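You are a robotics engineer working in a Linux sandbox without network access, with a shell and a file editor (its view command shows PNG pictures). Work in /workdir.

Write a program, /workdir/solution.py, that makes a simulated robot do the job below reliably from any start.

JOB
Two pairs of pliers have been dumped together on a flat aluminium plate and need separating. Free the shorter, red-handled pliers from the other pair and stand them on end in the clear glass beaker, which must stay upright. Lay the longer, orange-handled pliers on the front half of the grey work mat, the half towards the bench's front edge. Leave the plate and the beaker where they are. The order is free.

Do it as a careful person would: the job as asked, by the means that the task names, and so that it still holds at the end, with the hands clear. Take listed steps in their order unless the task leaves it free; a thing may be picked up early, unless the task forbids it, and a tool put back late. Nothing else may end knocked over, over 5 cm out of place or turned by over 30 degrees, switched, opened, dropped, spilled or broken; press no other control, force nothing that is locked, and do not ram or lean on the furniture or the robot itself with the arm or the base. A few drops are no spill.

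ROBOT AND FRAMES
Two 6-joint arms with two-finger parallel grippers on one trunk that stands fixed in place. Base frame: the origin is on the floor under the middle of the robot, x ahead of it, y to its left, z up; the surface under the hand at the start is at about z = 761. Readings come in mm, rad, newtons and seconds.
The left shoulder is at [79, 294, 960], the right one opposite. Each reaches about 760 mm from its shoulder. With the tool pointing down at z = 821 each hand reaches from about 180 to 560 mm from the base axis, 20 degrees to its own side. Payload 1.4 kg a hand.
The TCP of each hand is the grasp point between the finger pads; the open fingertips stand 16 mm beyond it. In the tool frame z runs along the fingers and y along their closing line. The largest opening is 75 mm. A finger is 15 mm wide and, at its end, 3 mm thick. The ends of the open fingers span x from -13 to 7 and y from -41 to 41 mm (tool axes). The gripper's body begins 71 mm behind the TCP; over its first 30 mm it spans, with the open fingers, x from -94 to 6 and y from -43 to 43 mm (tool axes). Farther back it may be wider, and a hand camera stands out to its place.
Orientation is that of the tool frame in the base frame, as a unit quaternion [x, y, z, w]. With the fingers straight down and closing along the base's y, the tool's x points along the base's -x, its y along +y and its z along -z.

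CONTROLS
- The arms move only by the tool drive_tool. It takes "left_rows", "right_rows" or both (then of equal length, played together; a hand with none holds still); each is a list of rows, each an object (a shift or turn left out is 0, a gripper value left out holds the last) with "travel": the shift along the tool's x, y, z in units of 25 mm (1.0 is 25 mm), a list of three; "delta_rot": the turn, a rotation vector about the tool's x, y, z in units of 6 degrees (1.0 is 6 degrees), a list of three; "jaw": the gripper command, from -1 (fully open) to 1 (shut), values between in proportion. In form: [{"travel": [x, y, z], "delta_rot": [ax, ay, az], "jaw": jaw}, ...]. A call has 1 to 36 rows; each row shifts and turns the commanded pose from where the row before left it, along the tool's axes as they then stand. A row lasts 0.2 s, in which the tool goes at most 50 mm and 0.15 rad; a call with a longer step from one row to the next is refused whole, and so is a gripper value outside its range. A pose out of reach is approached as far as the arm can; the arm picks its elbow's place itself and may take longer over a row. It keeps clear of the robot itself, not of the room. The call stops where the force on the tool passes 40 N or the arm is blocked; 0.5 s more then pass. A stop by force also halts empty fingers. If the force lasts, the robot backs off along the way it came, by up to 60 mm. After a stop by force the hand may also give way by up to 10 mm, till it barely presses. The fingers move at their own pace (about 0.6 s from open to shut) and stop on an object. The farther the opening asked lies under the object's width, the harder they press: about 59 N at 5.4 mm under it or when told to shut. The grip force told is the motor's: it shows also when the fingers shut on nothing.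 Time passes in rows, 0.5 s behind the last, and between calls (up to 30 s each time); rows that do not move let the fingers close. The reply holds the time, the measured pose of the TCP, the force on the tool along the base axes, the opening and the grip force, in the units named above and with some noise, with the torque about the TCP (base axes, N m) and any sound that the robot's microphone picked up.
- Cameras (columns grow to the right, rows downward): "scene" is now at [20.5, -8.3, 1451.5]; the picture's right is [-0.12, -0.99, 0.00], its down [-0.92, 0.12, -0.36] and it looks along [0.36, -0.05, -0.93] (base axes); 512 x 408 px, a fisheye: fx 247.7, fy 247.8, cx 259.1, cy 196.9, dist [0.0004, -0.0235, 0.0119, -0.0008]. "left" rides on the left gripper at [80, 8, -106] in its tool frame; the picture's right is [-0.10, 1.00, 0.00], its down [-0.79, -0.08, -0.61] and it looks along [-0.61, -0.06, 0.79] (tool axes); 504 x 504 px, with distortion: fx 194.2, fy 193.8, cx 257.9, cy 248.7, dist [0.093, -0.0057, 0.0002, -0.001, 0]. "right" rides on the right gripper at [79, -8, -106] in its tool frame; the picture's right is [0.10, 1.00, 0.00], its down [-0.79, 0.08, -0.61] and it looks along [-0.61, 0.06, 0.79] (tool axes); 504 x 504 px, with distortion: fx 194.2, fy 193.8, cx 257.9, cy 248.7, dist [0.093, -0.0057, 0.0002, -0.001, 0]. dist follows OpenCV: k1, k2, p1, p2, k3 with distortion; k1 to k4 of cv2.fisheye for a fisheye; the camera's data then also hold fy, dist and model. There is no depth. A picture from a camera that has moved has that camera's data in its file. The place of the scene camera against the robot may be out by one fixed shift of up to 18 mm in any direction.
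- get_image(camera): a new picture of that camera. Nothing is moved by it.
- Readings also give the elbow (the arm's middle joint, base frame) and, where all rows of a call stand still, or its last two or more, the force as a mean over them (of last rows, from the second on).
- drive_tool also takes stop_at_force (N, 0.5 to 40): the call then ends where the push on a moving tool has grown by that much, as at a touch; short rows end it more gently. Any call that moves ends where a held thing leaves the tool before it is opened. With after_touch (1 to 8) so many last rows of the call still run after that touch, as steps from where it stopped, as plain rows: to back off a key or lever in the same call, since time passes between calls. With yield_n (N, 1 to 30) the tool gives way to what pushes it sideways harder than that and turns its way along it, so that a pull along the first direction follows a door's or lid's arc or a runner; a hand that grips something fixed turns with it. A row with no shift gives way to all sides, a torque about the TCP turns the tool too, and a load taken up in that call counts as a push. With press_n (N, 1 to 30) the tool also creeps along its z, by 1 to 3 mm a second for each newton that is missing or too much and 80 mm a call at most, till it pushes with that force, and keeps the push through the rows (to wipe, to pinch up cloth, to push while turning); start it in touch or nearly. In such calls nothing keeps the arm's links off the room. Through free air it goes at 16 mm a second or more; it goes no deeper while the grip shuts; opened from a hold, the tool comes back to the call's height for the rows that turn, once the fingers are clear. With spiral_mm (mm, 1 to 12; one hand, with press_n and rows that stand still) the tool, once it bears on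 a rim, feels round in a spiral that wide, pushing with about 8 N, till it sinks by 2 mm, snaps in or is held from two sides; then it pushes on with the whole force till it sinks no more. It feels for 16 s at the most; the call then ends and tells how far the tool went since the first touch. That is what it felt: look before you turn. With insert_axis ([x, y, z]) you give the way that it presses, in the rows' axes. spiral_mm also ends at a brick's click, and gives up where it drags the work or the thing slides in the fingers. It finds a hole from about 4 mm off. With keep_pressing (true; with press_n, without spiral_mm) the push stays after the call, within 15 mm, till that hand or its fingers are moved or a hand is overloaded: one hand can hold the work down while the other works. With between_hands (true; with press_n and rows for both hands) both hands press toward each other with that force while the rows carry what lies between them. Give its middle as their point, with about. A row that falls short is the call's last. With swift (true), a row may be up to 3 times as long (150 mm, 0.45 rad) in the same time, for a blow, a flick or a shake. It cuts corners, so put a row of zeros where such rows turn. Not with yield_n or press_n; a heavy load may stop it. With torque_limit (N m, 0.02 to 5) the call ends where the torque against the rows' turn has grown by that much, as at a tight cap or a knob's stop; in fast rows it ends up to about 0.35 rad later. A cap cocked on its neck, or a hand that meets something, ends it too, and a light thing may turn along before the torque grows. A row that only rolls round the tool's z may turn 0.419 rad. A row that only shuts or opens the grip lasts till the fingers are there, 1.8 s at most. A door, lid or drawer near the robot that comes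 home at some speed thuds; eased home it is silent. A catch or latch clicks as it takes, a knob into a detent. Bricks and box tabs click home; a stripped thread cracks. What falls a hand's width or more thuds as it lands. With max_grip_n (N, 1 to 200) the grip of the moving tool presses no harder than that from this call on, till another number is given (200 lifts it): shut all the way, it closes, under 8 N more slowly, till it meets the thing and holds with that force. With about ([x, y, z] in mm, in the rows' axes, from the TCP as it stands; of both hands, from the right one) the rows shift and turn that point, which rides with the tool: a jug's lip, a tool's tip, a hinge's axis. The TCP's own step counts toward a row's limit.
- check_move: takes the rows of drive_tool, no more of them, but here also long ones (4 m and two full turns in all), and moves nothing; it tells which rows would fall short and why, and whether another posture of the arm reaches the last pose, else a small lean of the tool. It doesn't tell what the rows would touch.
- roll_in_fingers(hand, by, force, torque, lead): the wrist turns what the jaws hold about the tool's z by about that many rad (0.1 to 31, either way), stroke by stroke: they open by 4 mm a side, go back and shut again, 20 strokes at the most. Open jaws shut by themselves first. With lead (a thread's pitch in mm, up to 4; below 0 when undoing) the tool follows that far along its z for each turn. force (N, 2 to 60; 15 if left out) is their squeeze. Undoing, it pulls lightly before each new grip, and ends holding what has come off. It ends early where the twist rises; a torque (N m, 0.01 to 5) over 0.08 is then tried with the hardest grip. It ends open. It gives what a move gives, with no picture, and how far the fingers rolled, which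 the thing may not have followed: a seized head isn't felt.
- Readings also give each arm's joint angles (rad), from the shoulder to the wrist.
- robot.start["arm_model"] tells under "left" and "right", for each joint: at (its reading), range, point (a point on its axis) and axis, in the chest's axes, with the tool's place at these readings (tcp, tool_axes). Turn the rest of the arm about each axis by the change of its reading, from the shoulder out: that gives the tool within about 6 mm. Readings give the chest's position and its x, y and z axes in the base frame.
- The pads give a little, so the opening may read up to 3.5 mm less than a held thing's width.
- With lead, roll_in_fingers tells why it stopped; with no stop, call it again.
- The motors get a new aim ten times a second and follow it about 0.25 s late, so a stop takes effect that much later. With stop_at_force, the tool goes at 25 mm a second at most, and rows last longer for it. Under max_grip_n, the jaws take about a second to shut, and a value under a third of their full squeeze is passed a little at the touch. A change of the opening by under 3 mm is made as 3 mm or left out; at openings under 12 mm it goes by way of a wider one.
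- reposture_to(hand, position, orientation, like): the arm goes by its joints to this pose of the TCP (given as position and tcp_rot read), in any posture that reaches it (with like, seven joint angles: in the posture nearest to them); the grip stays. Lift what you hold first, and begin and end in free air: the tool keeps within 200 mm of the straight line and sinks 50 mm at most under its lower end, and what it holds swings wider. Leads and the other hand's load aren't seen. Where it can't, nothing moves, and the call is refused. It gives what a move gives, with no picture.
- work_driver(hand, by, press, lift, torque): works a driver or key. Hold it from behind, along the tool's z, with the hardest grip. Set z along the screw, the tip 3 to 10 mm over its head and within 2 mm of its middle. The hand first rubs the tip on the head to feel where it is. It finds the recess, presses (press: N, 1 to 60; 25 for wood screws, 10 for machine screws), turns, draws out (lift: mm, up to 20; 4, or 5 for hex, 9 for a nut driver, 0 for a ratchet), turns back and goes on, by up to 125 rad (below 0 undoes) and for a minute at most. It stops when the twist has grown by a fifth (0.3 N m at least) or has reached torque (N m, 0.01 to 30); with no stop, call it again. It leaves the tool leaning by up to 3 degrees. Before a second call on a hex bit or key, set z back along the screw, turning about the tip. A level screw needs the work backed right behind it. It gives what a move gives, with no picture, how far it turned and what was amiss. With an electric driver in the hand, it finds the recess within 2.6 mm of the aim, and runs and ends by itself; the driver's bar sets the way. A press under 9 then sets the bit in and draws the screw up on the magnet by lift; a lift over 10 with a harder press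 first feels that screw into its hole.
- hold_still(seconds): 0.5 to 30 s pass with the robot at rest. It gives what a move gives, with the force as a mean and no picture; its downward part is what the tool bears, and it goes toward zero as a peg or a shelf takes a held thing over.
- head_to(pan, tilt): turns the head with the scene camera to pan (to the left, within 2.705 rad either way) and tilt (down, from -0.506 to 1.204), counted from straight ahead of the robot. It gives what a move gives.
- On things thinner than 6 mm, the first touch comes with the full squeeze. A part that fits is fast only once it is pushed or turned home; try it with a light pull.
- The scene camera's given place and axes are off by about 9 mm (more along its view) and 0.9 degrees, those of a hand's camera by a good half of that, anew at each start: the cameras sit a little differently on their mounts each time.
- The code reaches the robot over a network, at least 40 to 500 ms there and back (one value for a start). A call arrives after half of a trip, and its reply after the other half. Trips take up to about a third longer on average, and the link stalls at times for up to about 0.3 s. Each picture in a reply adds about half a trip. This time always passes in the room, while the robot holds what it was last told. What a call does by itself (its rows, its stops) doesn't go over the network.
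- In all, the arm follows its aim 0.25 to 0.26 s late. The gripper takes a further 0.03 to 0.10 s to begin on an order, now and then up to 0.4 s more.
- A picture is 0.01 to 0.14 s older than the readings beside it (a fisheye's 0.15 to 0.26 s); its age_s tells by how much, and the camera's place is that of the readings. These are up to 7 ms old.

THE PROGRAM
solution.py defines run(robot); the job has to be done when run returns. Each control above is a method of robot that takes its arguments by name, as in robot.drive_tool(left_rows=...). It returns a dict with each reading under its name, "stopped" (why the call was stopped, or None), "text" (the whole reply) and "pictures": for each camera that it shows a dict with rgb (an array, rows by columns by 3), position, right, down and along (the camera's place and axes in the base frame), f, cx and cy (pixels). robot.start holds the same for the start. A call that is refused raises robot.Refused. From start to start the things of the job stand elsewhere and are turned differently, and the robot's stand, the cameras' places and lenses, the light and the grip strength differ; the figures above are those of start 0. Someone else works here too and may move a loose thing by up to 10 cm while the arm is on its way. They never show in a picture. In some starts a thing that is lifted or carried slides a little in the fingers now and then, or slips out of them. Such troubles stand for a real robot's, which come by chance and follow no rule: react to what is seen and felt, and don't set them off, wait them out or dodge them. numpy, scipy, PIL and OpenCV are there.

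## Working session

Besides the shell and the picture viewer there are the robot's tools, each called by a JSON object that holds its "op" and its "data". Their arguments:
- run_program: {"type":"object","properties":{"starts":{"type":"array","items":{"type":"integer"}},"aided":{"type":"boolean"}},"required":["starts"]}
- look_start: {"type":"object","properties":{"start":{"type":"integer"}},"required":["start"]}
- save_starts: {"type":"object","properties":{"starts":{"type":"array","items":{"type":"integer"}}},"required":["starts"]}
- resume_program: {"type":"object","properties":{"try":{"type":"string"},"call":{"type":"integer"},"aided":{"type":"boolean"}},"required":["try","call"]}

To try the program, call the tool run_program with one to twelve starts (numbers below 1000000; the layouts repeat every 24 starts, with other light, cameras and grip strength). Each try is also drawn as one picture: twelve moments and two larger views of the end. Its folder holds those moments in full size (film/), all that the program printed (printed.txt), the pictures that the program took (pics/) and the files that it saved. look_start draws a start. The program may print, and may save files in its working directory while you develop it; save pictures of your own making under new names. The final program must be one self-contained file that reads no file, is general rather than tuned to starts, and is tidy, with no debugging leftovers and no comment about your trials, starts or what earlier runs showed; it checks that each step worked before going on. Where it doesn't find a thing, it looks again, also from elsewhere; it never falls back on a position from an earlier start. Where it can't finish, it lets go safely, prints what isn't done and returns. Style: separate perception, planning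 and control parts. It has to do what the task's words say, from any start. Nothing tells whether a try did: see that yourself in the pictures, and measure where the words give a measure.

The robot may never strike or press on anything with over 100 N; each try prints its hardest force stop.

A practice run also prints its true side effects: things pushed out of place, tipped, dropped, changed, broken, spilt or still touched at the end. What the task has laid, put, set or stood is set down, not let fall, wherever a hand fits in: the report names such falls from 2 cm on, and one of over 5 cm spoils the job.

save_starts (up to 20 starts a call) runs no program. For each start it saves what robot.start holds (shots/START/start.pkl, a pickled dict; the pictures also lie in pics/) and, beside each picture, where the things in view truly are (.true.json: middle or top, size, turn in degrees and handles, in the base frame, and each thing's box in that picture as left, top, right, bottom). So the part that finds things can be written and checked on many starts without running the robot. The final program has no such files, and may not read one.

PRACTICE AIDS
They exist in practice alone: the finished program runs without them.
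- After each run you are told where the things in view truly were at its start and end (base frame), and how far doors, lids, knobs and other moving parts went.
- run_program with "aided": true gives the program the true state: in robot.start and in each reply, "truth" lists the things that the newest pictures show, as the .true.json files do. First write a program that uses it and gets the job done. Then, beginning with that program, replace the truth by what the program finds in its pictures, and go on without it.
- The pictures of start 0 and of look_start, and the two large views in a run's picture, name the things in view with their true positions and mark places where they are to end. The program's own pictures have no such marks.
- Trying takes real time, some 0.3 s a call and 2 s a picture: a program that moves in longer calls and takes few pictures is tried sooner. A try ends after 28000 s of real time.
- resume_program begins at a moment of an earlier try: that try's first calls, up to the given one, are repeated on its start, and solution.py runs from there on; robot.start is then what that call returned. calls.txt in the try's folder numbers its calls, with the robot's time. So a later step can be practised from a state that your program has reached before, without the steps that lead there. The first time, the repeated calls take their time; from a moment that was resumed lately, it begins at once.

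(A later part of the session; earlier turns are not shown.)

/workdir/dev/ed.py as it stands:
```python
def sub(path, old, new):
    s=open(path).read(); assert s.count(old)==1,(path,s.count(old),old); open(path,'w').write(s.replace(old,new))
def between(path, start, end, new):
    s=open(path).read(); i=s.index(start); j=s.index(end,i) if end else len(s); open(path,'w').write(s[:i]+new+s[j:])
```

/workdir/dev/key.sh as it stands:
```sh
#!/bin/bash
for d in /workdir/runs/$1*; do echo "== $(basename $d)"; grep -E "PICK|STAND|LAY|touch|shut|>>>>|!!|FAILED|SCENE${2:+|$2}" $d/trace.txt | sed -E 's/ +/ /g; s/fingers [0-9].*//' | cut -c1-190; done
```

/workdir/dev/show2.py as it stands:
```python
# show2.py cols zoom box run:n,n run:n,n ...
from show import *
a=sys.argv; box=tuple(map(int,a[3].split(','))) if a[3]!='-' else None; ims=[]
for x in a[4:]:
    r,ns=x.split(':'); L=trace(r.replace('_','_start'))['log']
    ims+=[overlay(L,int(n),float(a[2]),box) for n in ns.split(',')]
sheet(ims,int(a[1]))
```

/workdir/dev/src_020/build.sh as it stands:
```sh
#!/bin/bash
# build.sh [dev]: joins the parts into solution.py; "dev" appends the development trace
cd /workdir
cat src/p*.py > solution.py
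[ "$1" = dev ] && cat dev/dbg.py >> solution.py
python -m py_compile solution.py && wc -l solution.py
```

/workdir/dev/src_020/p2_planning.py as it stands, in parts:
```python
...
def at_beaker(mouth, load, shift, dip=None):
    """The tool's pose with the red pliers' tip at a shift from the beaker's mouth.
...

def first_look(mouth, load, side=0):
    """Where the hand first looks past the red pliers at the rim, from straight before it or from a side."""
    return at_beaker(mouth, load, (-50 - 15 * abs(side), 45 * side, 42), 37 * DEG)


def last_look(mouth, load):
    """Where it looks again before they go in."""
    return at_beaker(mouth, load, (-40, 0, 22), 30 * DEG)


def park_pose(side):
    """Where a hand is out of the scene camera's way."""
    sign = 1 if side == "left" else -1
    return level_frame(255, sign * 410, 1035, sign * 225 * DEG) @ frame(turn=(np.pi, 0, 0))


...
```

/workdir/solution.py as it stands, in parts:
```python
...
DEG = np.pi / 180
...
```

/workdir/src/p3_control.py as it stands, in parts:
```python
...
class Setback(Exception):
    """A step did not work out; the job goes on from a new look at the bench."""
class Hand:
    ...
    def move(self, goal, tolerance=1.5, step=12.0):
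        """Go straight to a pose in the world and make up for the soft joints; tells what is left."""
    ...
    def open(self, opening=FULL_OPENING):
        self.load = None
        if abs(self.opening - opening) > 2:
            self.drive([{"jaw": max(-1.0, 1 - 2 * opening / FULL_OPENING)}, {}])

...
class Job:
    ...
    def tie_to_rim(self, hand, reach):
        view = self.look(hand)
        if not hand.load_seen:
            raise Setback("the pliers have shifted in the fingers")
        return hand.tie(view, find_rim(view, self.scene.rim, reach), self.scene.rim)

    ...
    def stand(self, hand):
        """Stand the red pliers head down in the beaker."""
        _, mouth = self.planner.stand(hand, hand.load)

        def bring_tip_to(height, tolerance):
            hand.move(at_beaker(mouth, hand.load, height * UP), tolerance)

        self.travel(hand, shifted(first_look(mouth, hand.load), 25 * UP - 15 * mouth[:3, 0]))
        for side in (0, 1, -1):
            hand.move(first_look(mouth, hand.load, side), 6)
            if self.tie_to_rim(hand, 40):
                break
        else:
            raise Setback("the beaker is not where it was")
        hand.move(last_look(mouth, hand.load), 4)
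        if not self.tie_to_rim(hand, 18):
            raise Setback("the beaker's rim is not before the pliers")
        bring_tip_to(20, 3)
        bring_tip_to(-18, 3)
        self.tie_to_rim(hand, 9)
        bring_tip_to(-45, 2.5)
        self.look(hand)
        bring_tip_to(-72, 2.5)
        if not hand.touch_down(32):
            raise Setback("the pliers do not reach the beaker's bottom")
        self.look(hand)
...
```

View /workdir/dev/a.png

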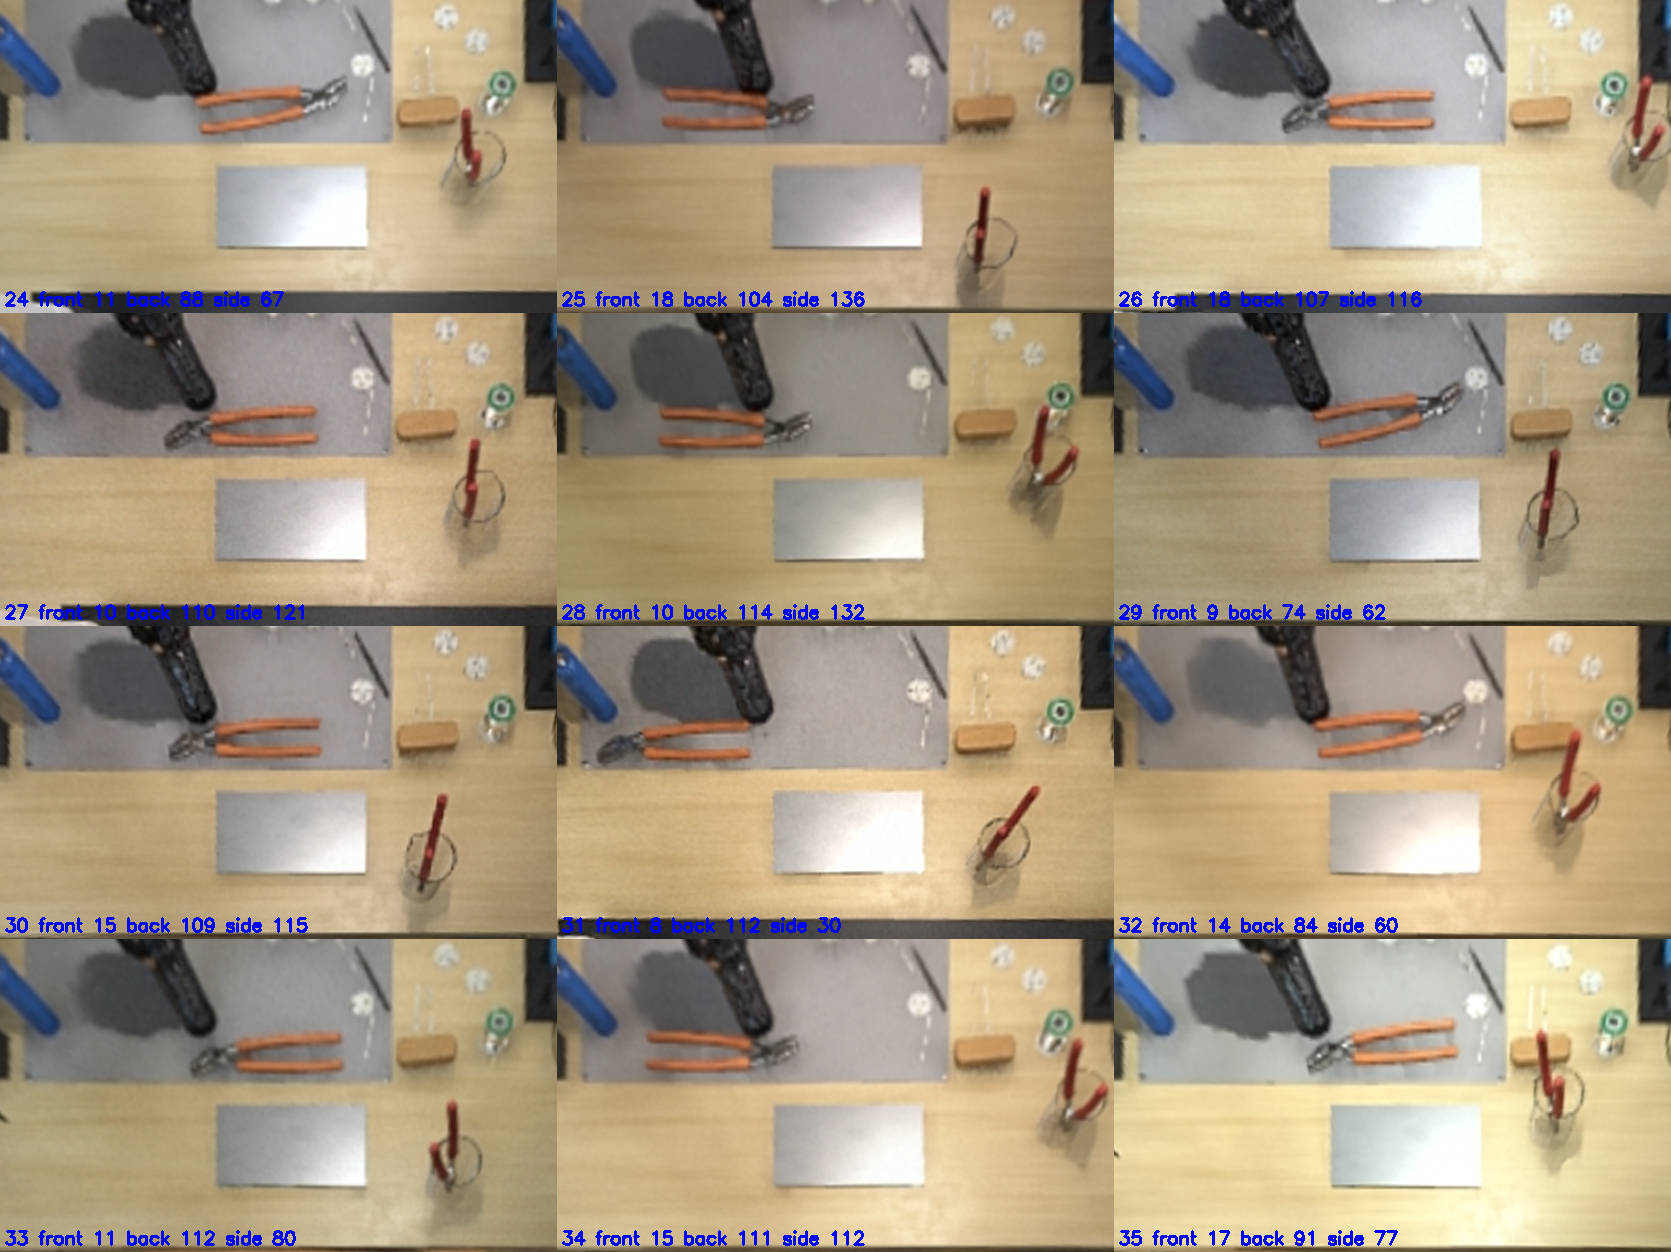

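```bash
cd /workdir/dev && python show2.py 3 2 110,0,410,300 021_25:9,10,13,15,16,17; cd ..; grep -h " rim " runs/0{19,20,21}*/trace.txt | grep -v SCENE | sed -E 's/ +/ /g' | awk '{print $4,$5}' | cut -d'[' -f1 | tr '\n' ' '
```

```text
38/36  51/51  45/49  22/19  49/53  40/50  33/35  48/46  45/50  41/41  48/49  45/51  35/34  40/45  33/50  27/33  44/55  40/52  32/36  45/55  FAILED 29/50 25/24  52/53  40/48  27/26  46/47  50/54  34/32  39/42  33/50  48/53  45/56  41/50  18/17  32/30  38/46  30/29  45/44  48/52  22/20  37/37  FAILED 30/50 29/29  39/42  40/49  FAILED 14/51 30/41  51/49  48/49  30/27  FAILED 17/24 the beaker's 29/25  FAILED 16/26 the beaker's 33/31  22/24  30/39  53/53  52/52  52/52  28/28  40/42  47/52  22/20  40/44  46/51  25/24  52/52  37/51  26/26  39/41  FAILED 27/52 30/32  47/56  38/52  33/32  55/55  50/52  27/27  50/54  38/51  48/51  51/54  45/50  30/30  40/42  37/51  
```

View /workdir/dev/a.png

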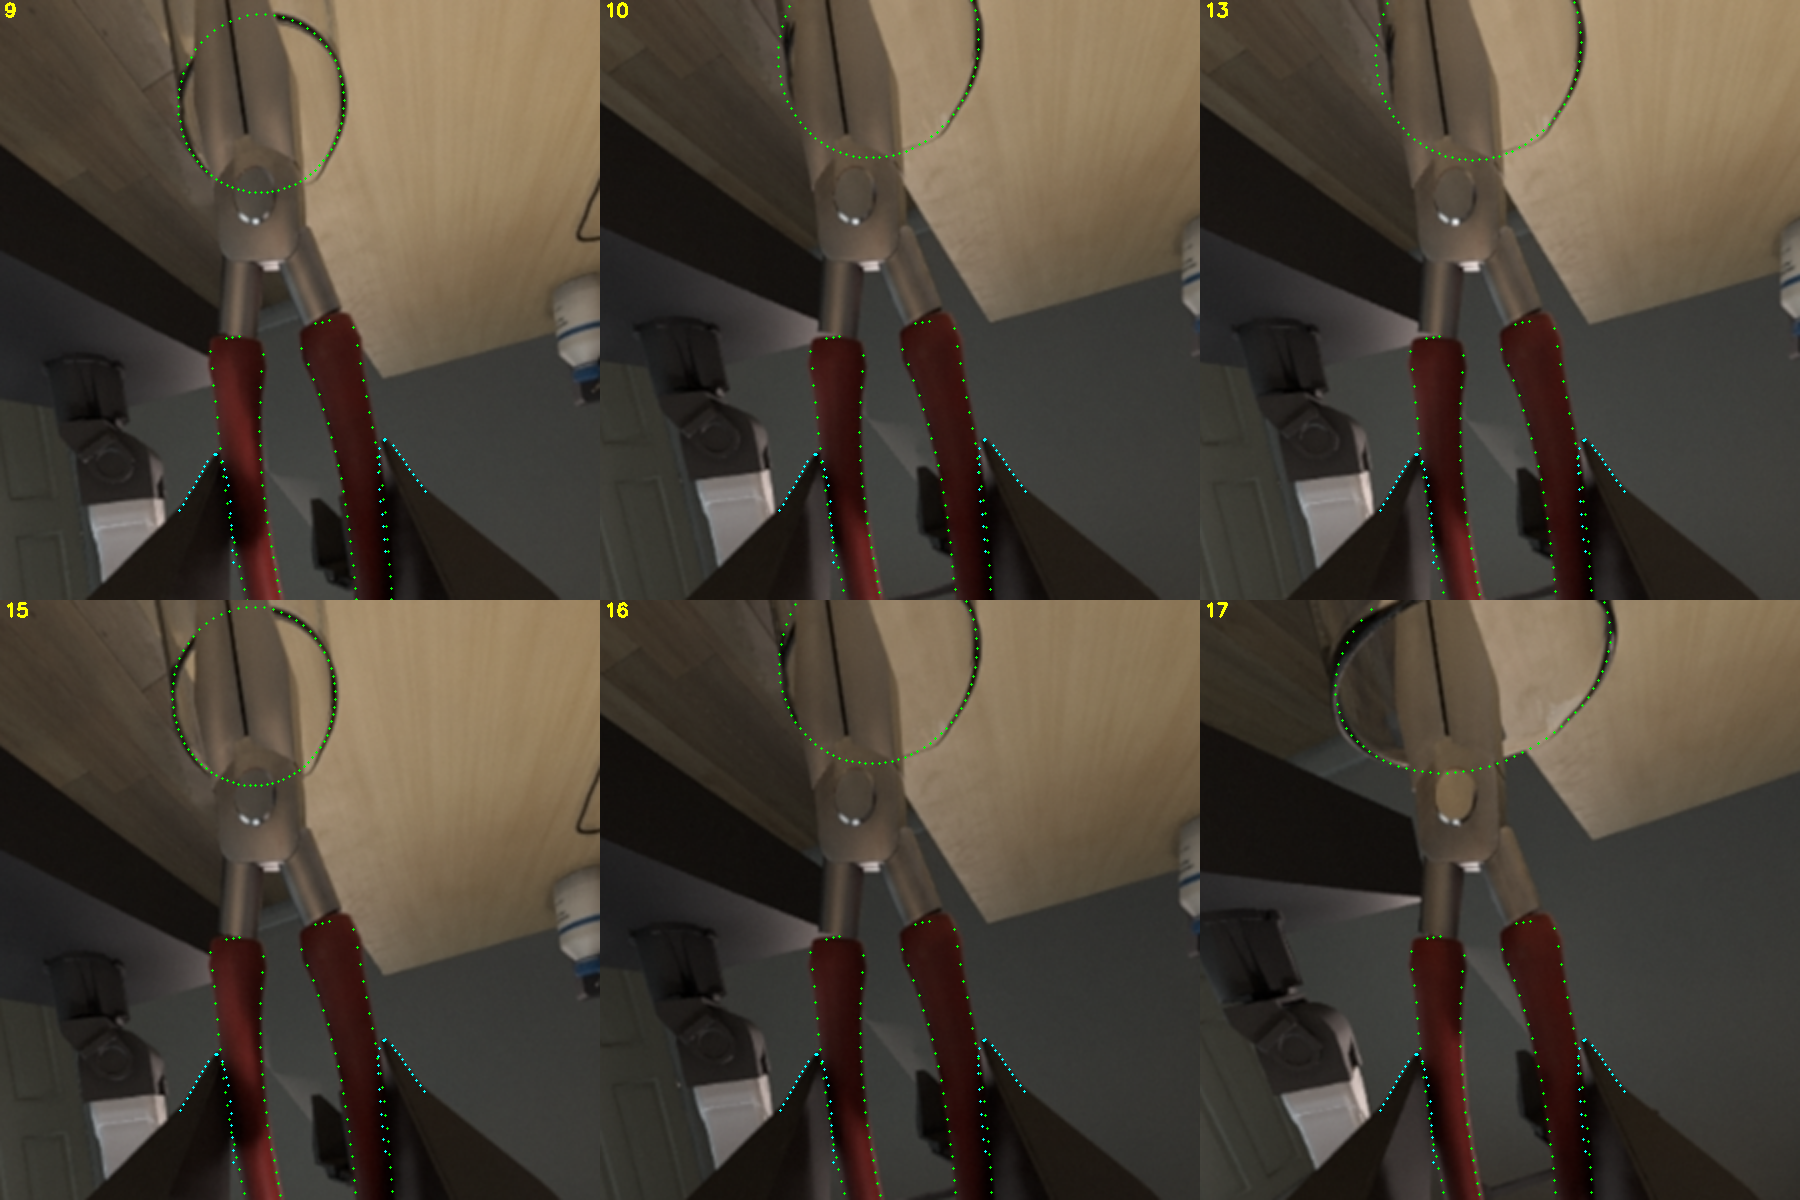

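```bash
cd /workdir && for s in 28 29 34; do echo == $s; grep -E "SCENE|near|>>>>" runs/021_start$s/trace.txt | sed -E 's/ +/ /g' | grep -B3 -A2 "not where" | cut -c1-170; done; for s in 24 30 31 34 35; do echo == $s;  grep -E "shut|!!|SCENE|LAY|STAND" runs/021_start$s/trace.txt | sed -E 's/ +/ /g; s/fingers [0-9].*//; s/plate.*stands//; s/; the commanded pose is now the measured one//' | cut -c1-150; done
```

```text
== 28
 77.5 #14 SCENE plate [358.7 28.9] rim [ 398.5 -258.3] stands True {'orange': [363, 69, 775, -91, 0, 94]}
 91.8 #15 near 91/94 [361.8 68.6 777. ] [-91.3 -0.1 0.1] splay -0.1
 95.6 #16 near FAILED 37/86 [356.3 73.1 777.9] [-101.6 0.1 0.1] splay 0.3
 95.6 >>>> Setback: the orange pliers are not where they were.
106.8 #17 SCENE plate [358.4 28.8] rim [ 398.5 -258.3] stands True {'orange': [341, 79, 775, -93, 9, 94]}
120.1 #18 near 71/71 [336.2 76. 777.8] [-91.1 -0.1 0.1] splay 9.9
== 29
 82.6 #14 SCENE plate [365. 80.5] rim [ 332.7 -134.7] stands True {'orange': [370, 121, 776, -92, 0, 94]}
 93.5 #15 near 88/94 [369.1 119.6 775.5] [-91.8 -0.4 0. ] splay 0.1
 97.1 #16 near FAILED 44/94 [375.6 120.3 775.7] [-96.2 -0.2 -0.1] splay 0.1
 97.1 >>>> Setback: the orange pliers are not where they were.
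106.0 #17 SCENE plate [364.9 80.5] rim [ 332.6 -134.9] stands True {'orange': [353, 122, 775, -85, 12, 94]}
119.6 #18 near 64/66 [351.2 124.8 780.8] [-84.7 -2.8 1.9] splay 11.6
== 34
 97.7 #14 SCENE plate [357. 83.9] rim [ 385.5 -253.4] stands True {'orange': [361, 124, 775, -91, 0, 94]}
109.9 #15 near 92/94 [358.7 123.1 775.8] [-90.4 -0.1 0.2] splay 0.1
117.2 #16 near FAILED 40/94 [360. 127.8 775.5] [-98.1 -0.3 -0.1] splay 0.1
117.2 >>>> Setback: the orange pliers are not where they were.
126.0 #17 SCENE plate [356.8 83.8] rim [ 385.5 -253.4] stands True {'orange': [342, 130, 775, -89, 10, 94]}
140.2 #18 near 63/64 [340. 129.1 777.3] [-88.5 -0.4 0. ] splay 9.6
== 24
 8.7 #3 SCENE  False {'orange': [330, 118, 776, -89, 0, 83], 'red': [338, 118, 787, -92, 1, 94]}
 35.0 shut 53.6 
 37.9 !! drive_tool stopped in row 7 (left hand): the held thing left the tool | []
 43.8 #8 SCENE  False {'orange': [333, 118, 776, -91, 0, 70], 'red': [329, 123, 788, -92, 0, 94]}
 72.5 shut 54.0 
 76.7 LAY 1.07 (array([388.5, 292.5, 769. ]), array([-60., 0., 0.]))
 79.2 !! drive_tool stopped in row 1 (left hand): the held thing left the tool | []
 84.5 #14 SCENE  False {'orange': [334, 122, 777, -91, 1, 61], 'red': [329, 151, 788, -98, 0, 94]}
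112.0 shut 54.7 
116.2 STAND 1.07 -75 dip 30
173.6 #26 SCENE  True {'orange': [334, 118, 775, -92, 0, 94]}
225.2 shut 51.7 
229.3 LAY 0.63 (array([481.8, 104.8, 773.1]), array([-84., 0., 8.]))
275.0 #37 SCENE  True {'orange': [483, 147, 769, -82, 0, 91]}
== 30
 8.3 #3 SCENE  False {'orange': [389, 129, 775, -90, 0, 81], 'red': [397, 129, 787, -91, 0, 94]}
 27.8 shut 53.5 
 32.0 !! drive_tool stopped in row 6 (left hand): the held thing left the tool | []
 37.2 #8 SCENE  False {'orange': [391, 130, 776, -90, 1, 80], 'red': [390, 163, 788, -96, 2, 94]}
 65.2 shut 53.5 
 69.0 STAND 1.02 -120 dip 19
117.5 #19 SCENE  True {'orange': [393, 129, 775, -91, 0, 94]}
144.2 shut 54.9 
148.1 LAY 0.83 (array([530.5, 160.5, 775.7]), array([ 92., 0., -15.]))
189.3 #29 SCENE  True {'orange': [537, 122, 769, 92, 0, 94]}
== 31
 8.1 #3 SCENE  False {'orange': [320, 90, 775, -90, 0, 83], 'red': [328, 90, 787, -92, 1, 94]}
 32.2 shut 54.0 
 35.9 !! drive_tool stopped in row 4 (left hand): the held thing left the tool | []
 41.8 #8 SCENE  False {'orange': [323, 90, 776, -93, 0, 77], 'red': [311, 98, 787, -88, -2, 91]}
 79.7 shut 25.2 
 83.6 LAY 1.07 (array([318.6, 280.4, 769. ]), array([-75., 0., 0.]))
116.1 #20 SCENE  False {'orange': [325, 90, 775, -92, 0, 94], 'red': [314, 315, 769, -75, 0, 93]}
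144.6 shut 53.7 
148.6 STAND 1.01 -120 dip 27
200.0 #31 SCENE  True {'orange': [325, 90, 776, -92, 0, 94]}
233.3 shut 55.2 
235.6 !! drive_tool stopped in row 7 (left hand): the held thing left the tool | []
244.9 #36 SCENE  True {'orange': [320, 96, 776, -92, 0, 94]}
277.2 shut 54.9 
281.1 LAY 0.58 (array([459.2, 326.1, 775.7]), array([ 92., 0., -15.]))
319.6 #46 SCENE  True {'orange': [464, 289, 769, 92, 0, 93]}
== 34
 9.2 #3 SCENE  False {'orange': [359, 124, 776, -90, 0, 81], 'red': [367, 124, 788, -92, 1, 94]}
 37.7 shut 53.4 
 42.1 STAND 1.03 -75 dip 26
 97.7 #14 SCENE  True {'orange': [361, 124, 775, -91, 0, 94]}
126.0 #17 SCENE  True {'orange': [342, 130, 775, -89, 10, 94]}
160.9 shut 47.9 
178.3 #22 SCENE  True {'orange': [343, 127, 776, -91, 0, 94]}
215.5 shut 55.1 
220.0 !! drive_tool stopped in row 4 (left hand): the held thing left the tool | []
226.1 #27 SCENE  True {'orange': [334, 138, 776, -93, 0, 94]}
266.8 shut 55.1 
271.2 LAY 0.83 (array([501.6, 286.3, 773.1]), array([-92., 0., 8.]))
311.0 #37 SCENE  True {'orange': [507, 324, 769, -91, 0, 92]}
== 35
 8.3 #3 SCENE  False {'orange': [413, 175, 775, -89, 0, 73], 'red': [422, 175, 787, -91, 1, 91]}
 32.1 shut 53.4 
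 36.5 STAND 1.03 -82 dip 20
 82.5 #14 SCENE  True {'orange': [417, 175, 776, -91, 0, 94]}
110.0 shut 52.4 
112.5 !! drive_tool stopped in row 7 (left hand): the held thing left the tool | []
118.2 #19 SCENE  True {'orange': [409, 177, 776, -91, 0, 94]}
149.4 shut 52.2 
153.2 LAY 0.83 (array([564.8, 172.5, 775.7]), array([ 97., 0., -15.]))
191.9 #29 SCENE  True {'orange': [575, 135, 769, 97, 0, 94]}
```

```bash
cd /workdir && cat > /tmp/e.py <<'EOF'
exec(open('dev/ed.py').read())
between('src/p2_planning.py','def first_look(','def park_pose(','''def first_look(mouth, load, side=0):
    """Where the hand first looks past the red pliers at the rim, from straight before it or from a side."""
    return at_beaker(mouth, load, (-50 - 15 * abs(side), 45 * side, 42), 37 * DEG)


def last_look(mouth, load, side=0):
    """Where it looks again before they go in."""
    return at_beaker(mouth, load, (-40 - 5 * abs(side), 22 * side, 22 + 5 * abs(side)), 30 * DEG)


''')
sub('src/p3_control.py','''        for side in (0, 1, -1):
            hand.move(first_look(mouth, hand.load, side), 6)
            if self.tie_to_rim(hand, 40):
                break
        else:
            raise Setback("the beaker is not where it was")
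        hand.move(last_look(mouth, hand.load), 4)
        if not self.tie_to_rim(hand, 18):
            raise Setback("the beaker's rim is not before the pliers")
''','''        for viewpoint, tolerance, reach in ((first_look, 6, 40), (last_look, 4, 18)):
            for side in (0, 1, -1):
                hand.move(viewpoint(mouth, hand.load, side), tolerance)
                if self.tie_to_rim(hand, reach):
                    break
            else:
                raise Setback("the beaker is not where it was")
''')
EOF
python /tmp/e.py && src/build.sh dev && grep -n -A12 "^def first_look" solution.py
```

```text
1723 solution.py
924:def first_look(mouth, load, side=0):
925-    """Where the hand first looks past the red pliers at the rim, from straight before it or from a side."""
926-    return at_beaker(mouth, load, (-50 - 15 * abs(side), 45 * side, 42), 37 * DEG)
927-
928-
929-def last_look(mouth, load, side=0):
930-    """Where it looks again before they go in."""
931-    return at_beaker(mouth, load, (-40 - 5 * abs(side), 22 * side, 22 + 5 * abs(side)), 30 * DEG)
932-
933-
934-def park_pose(side):
935-    """Where a hand is out of the scene camera's way."""
936-    sign = 1 if side == "left" else -1
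```

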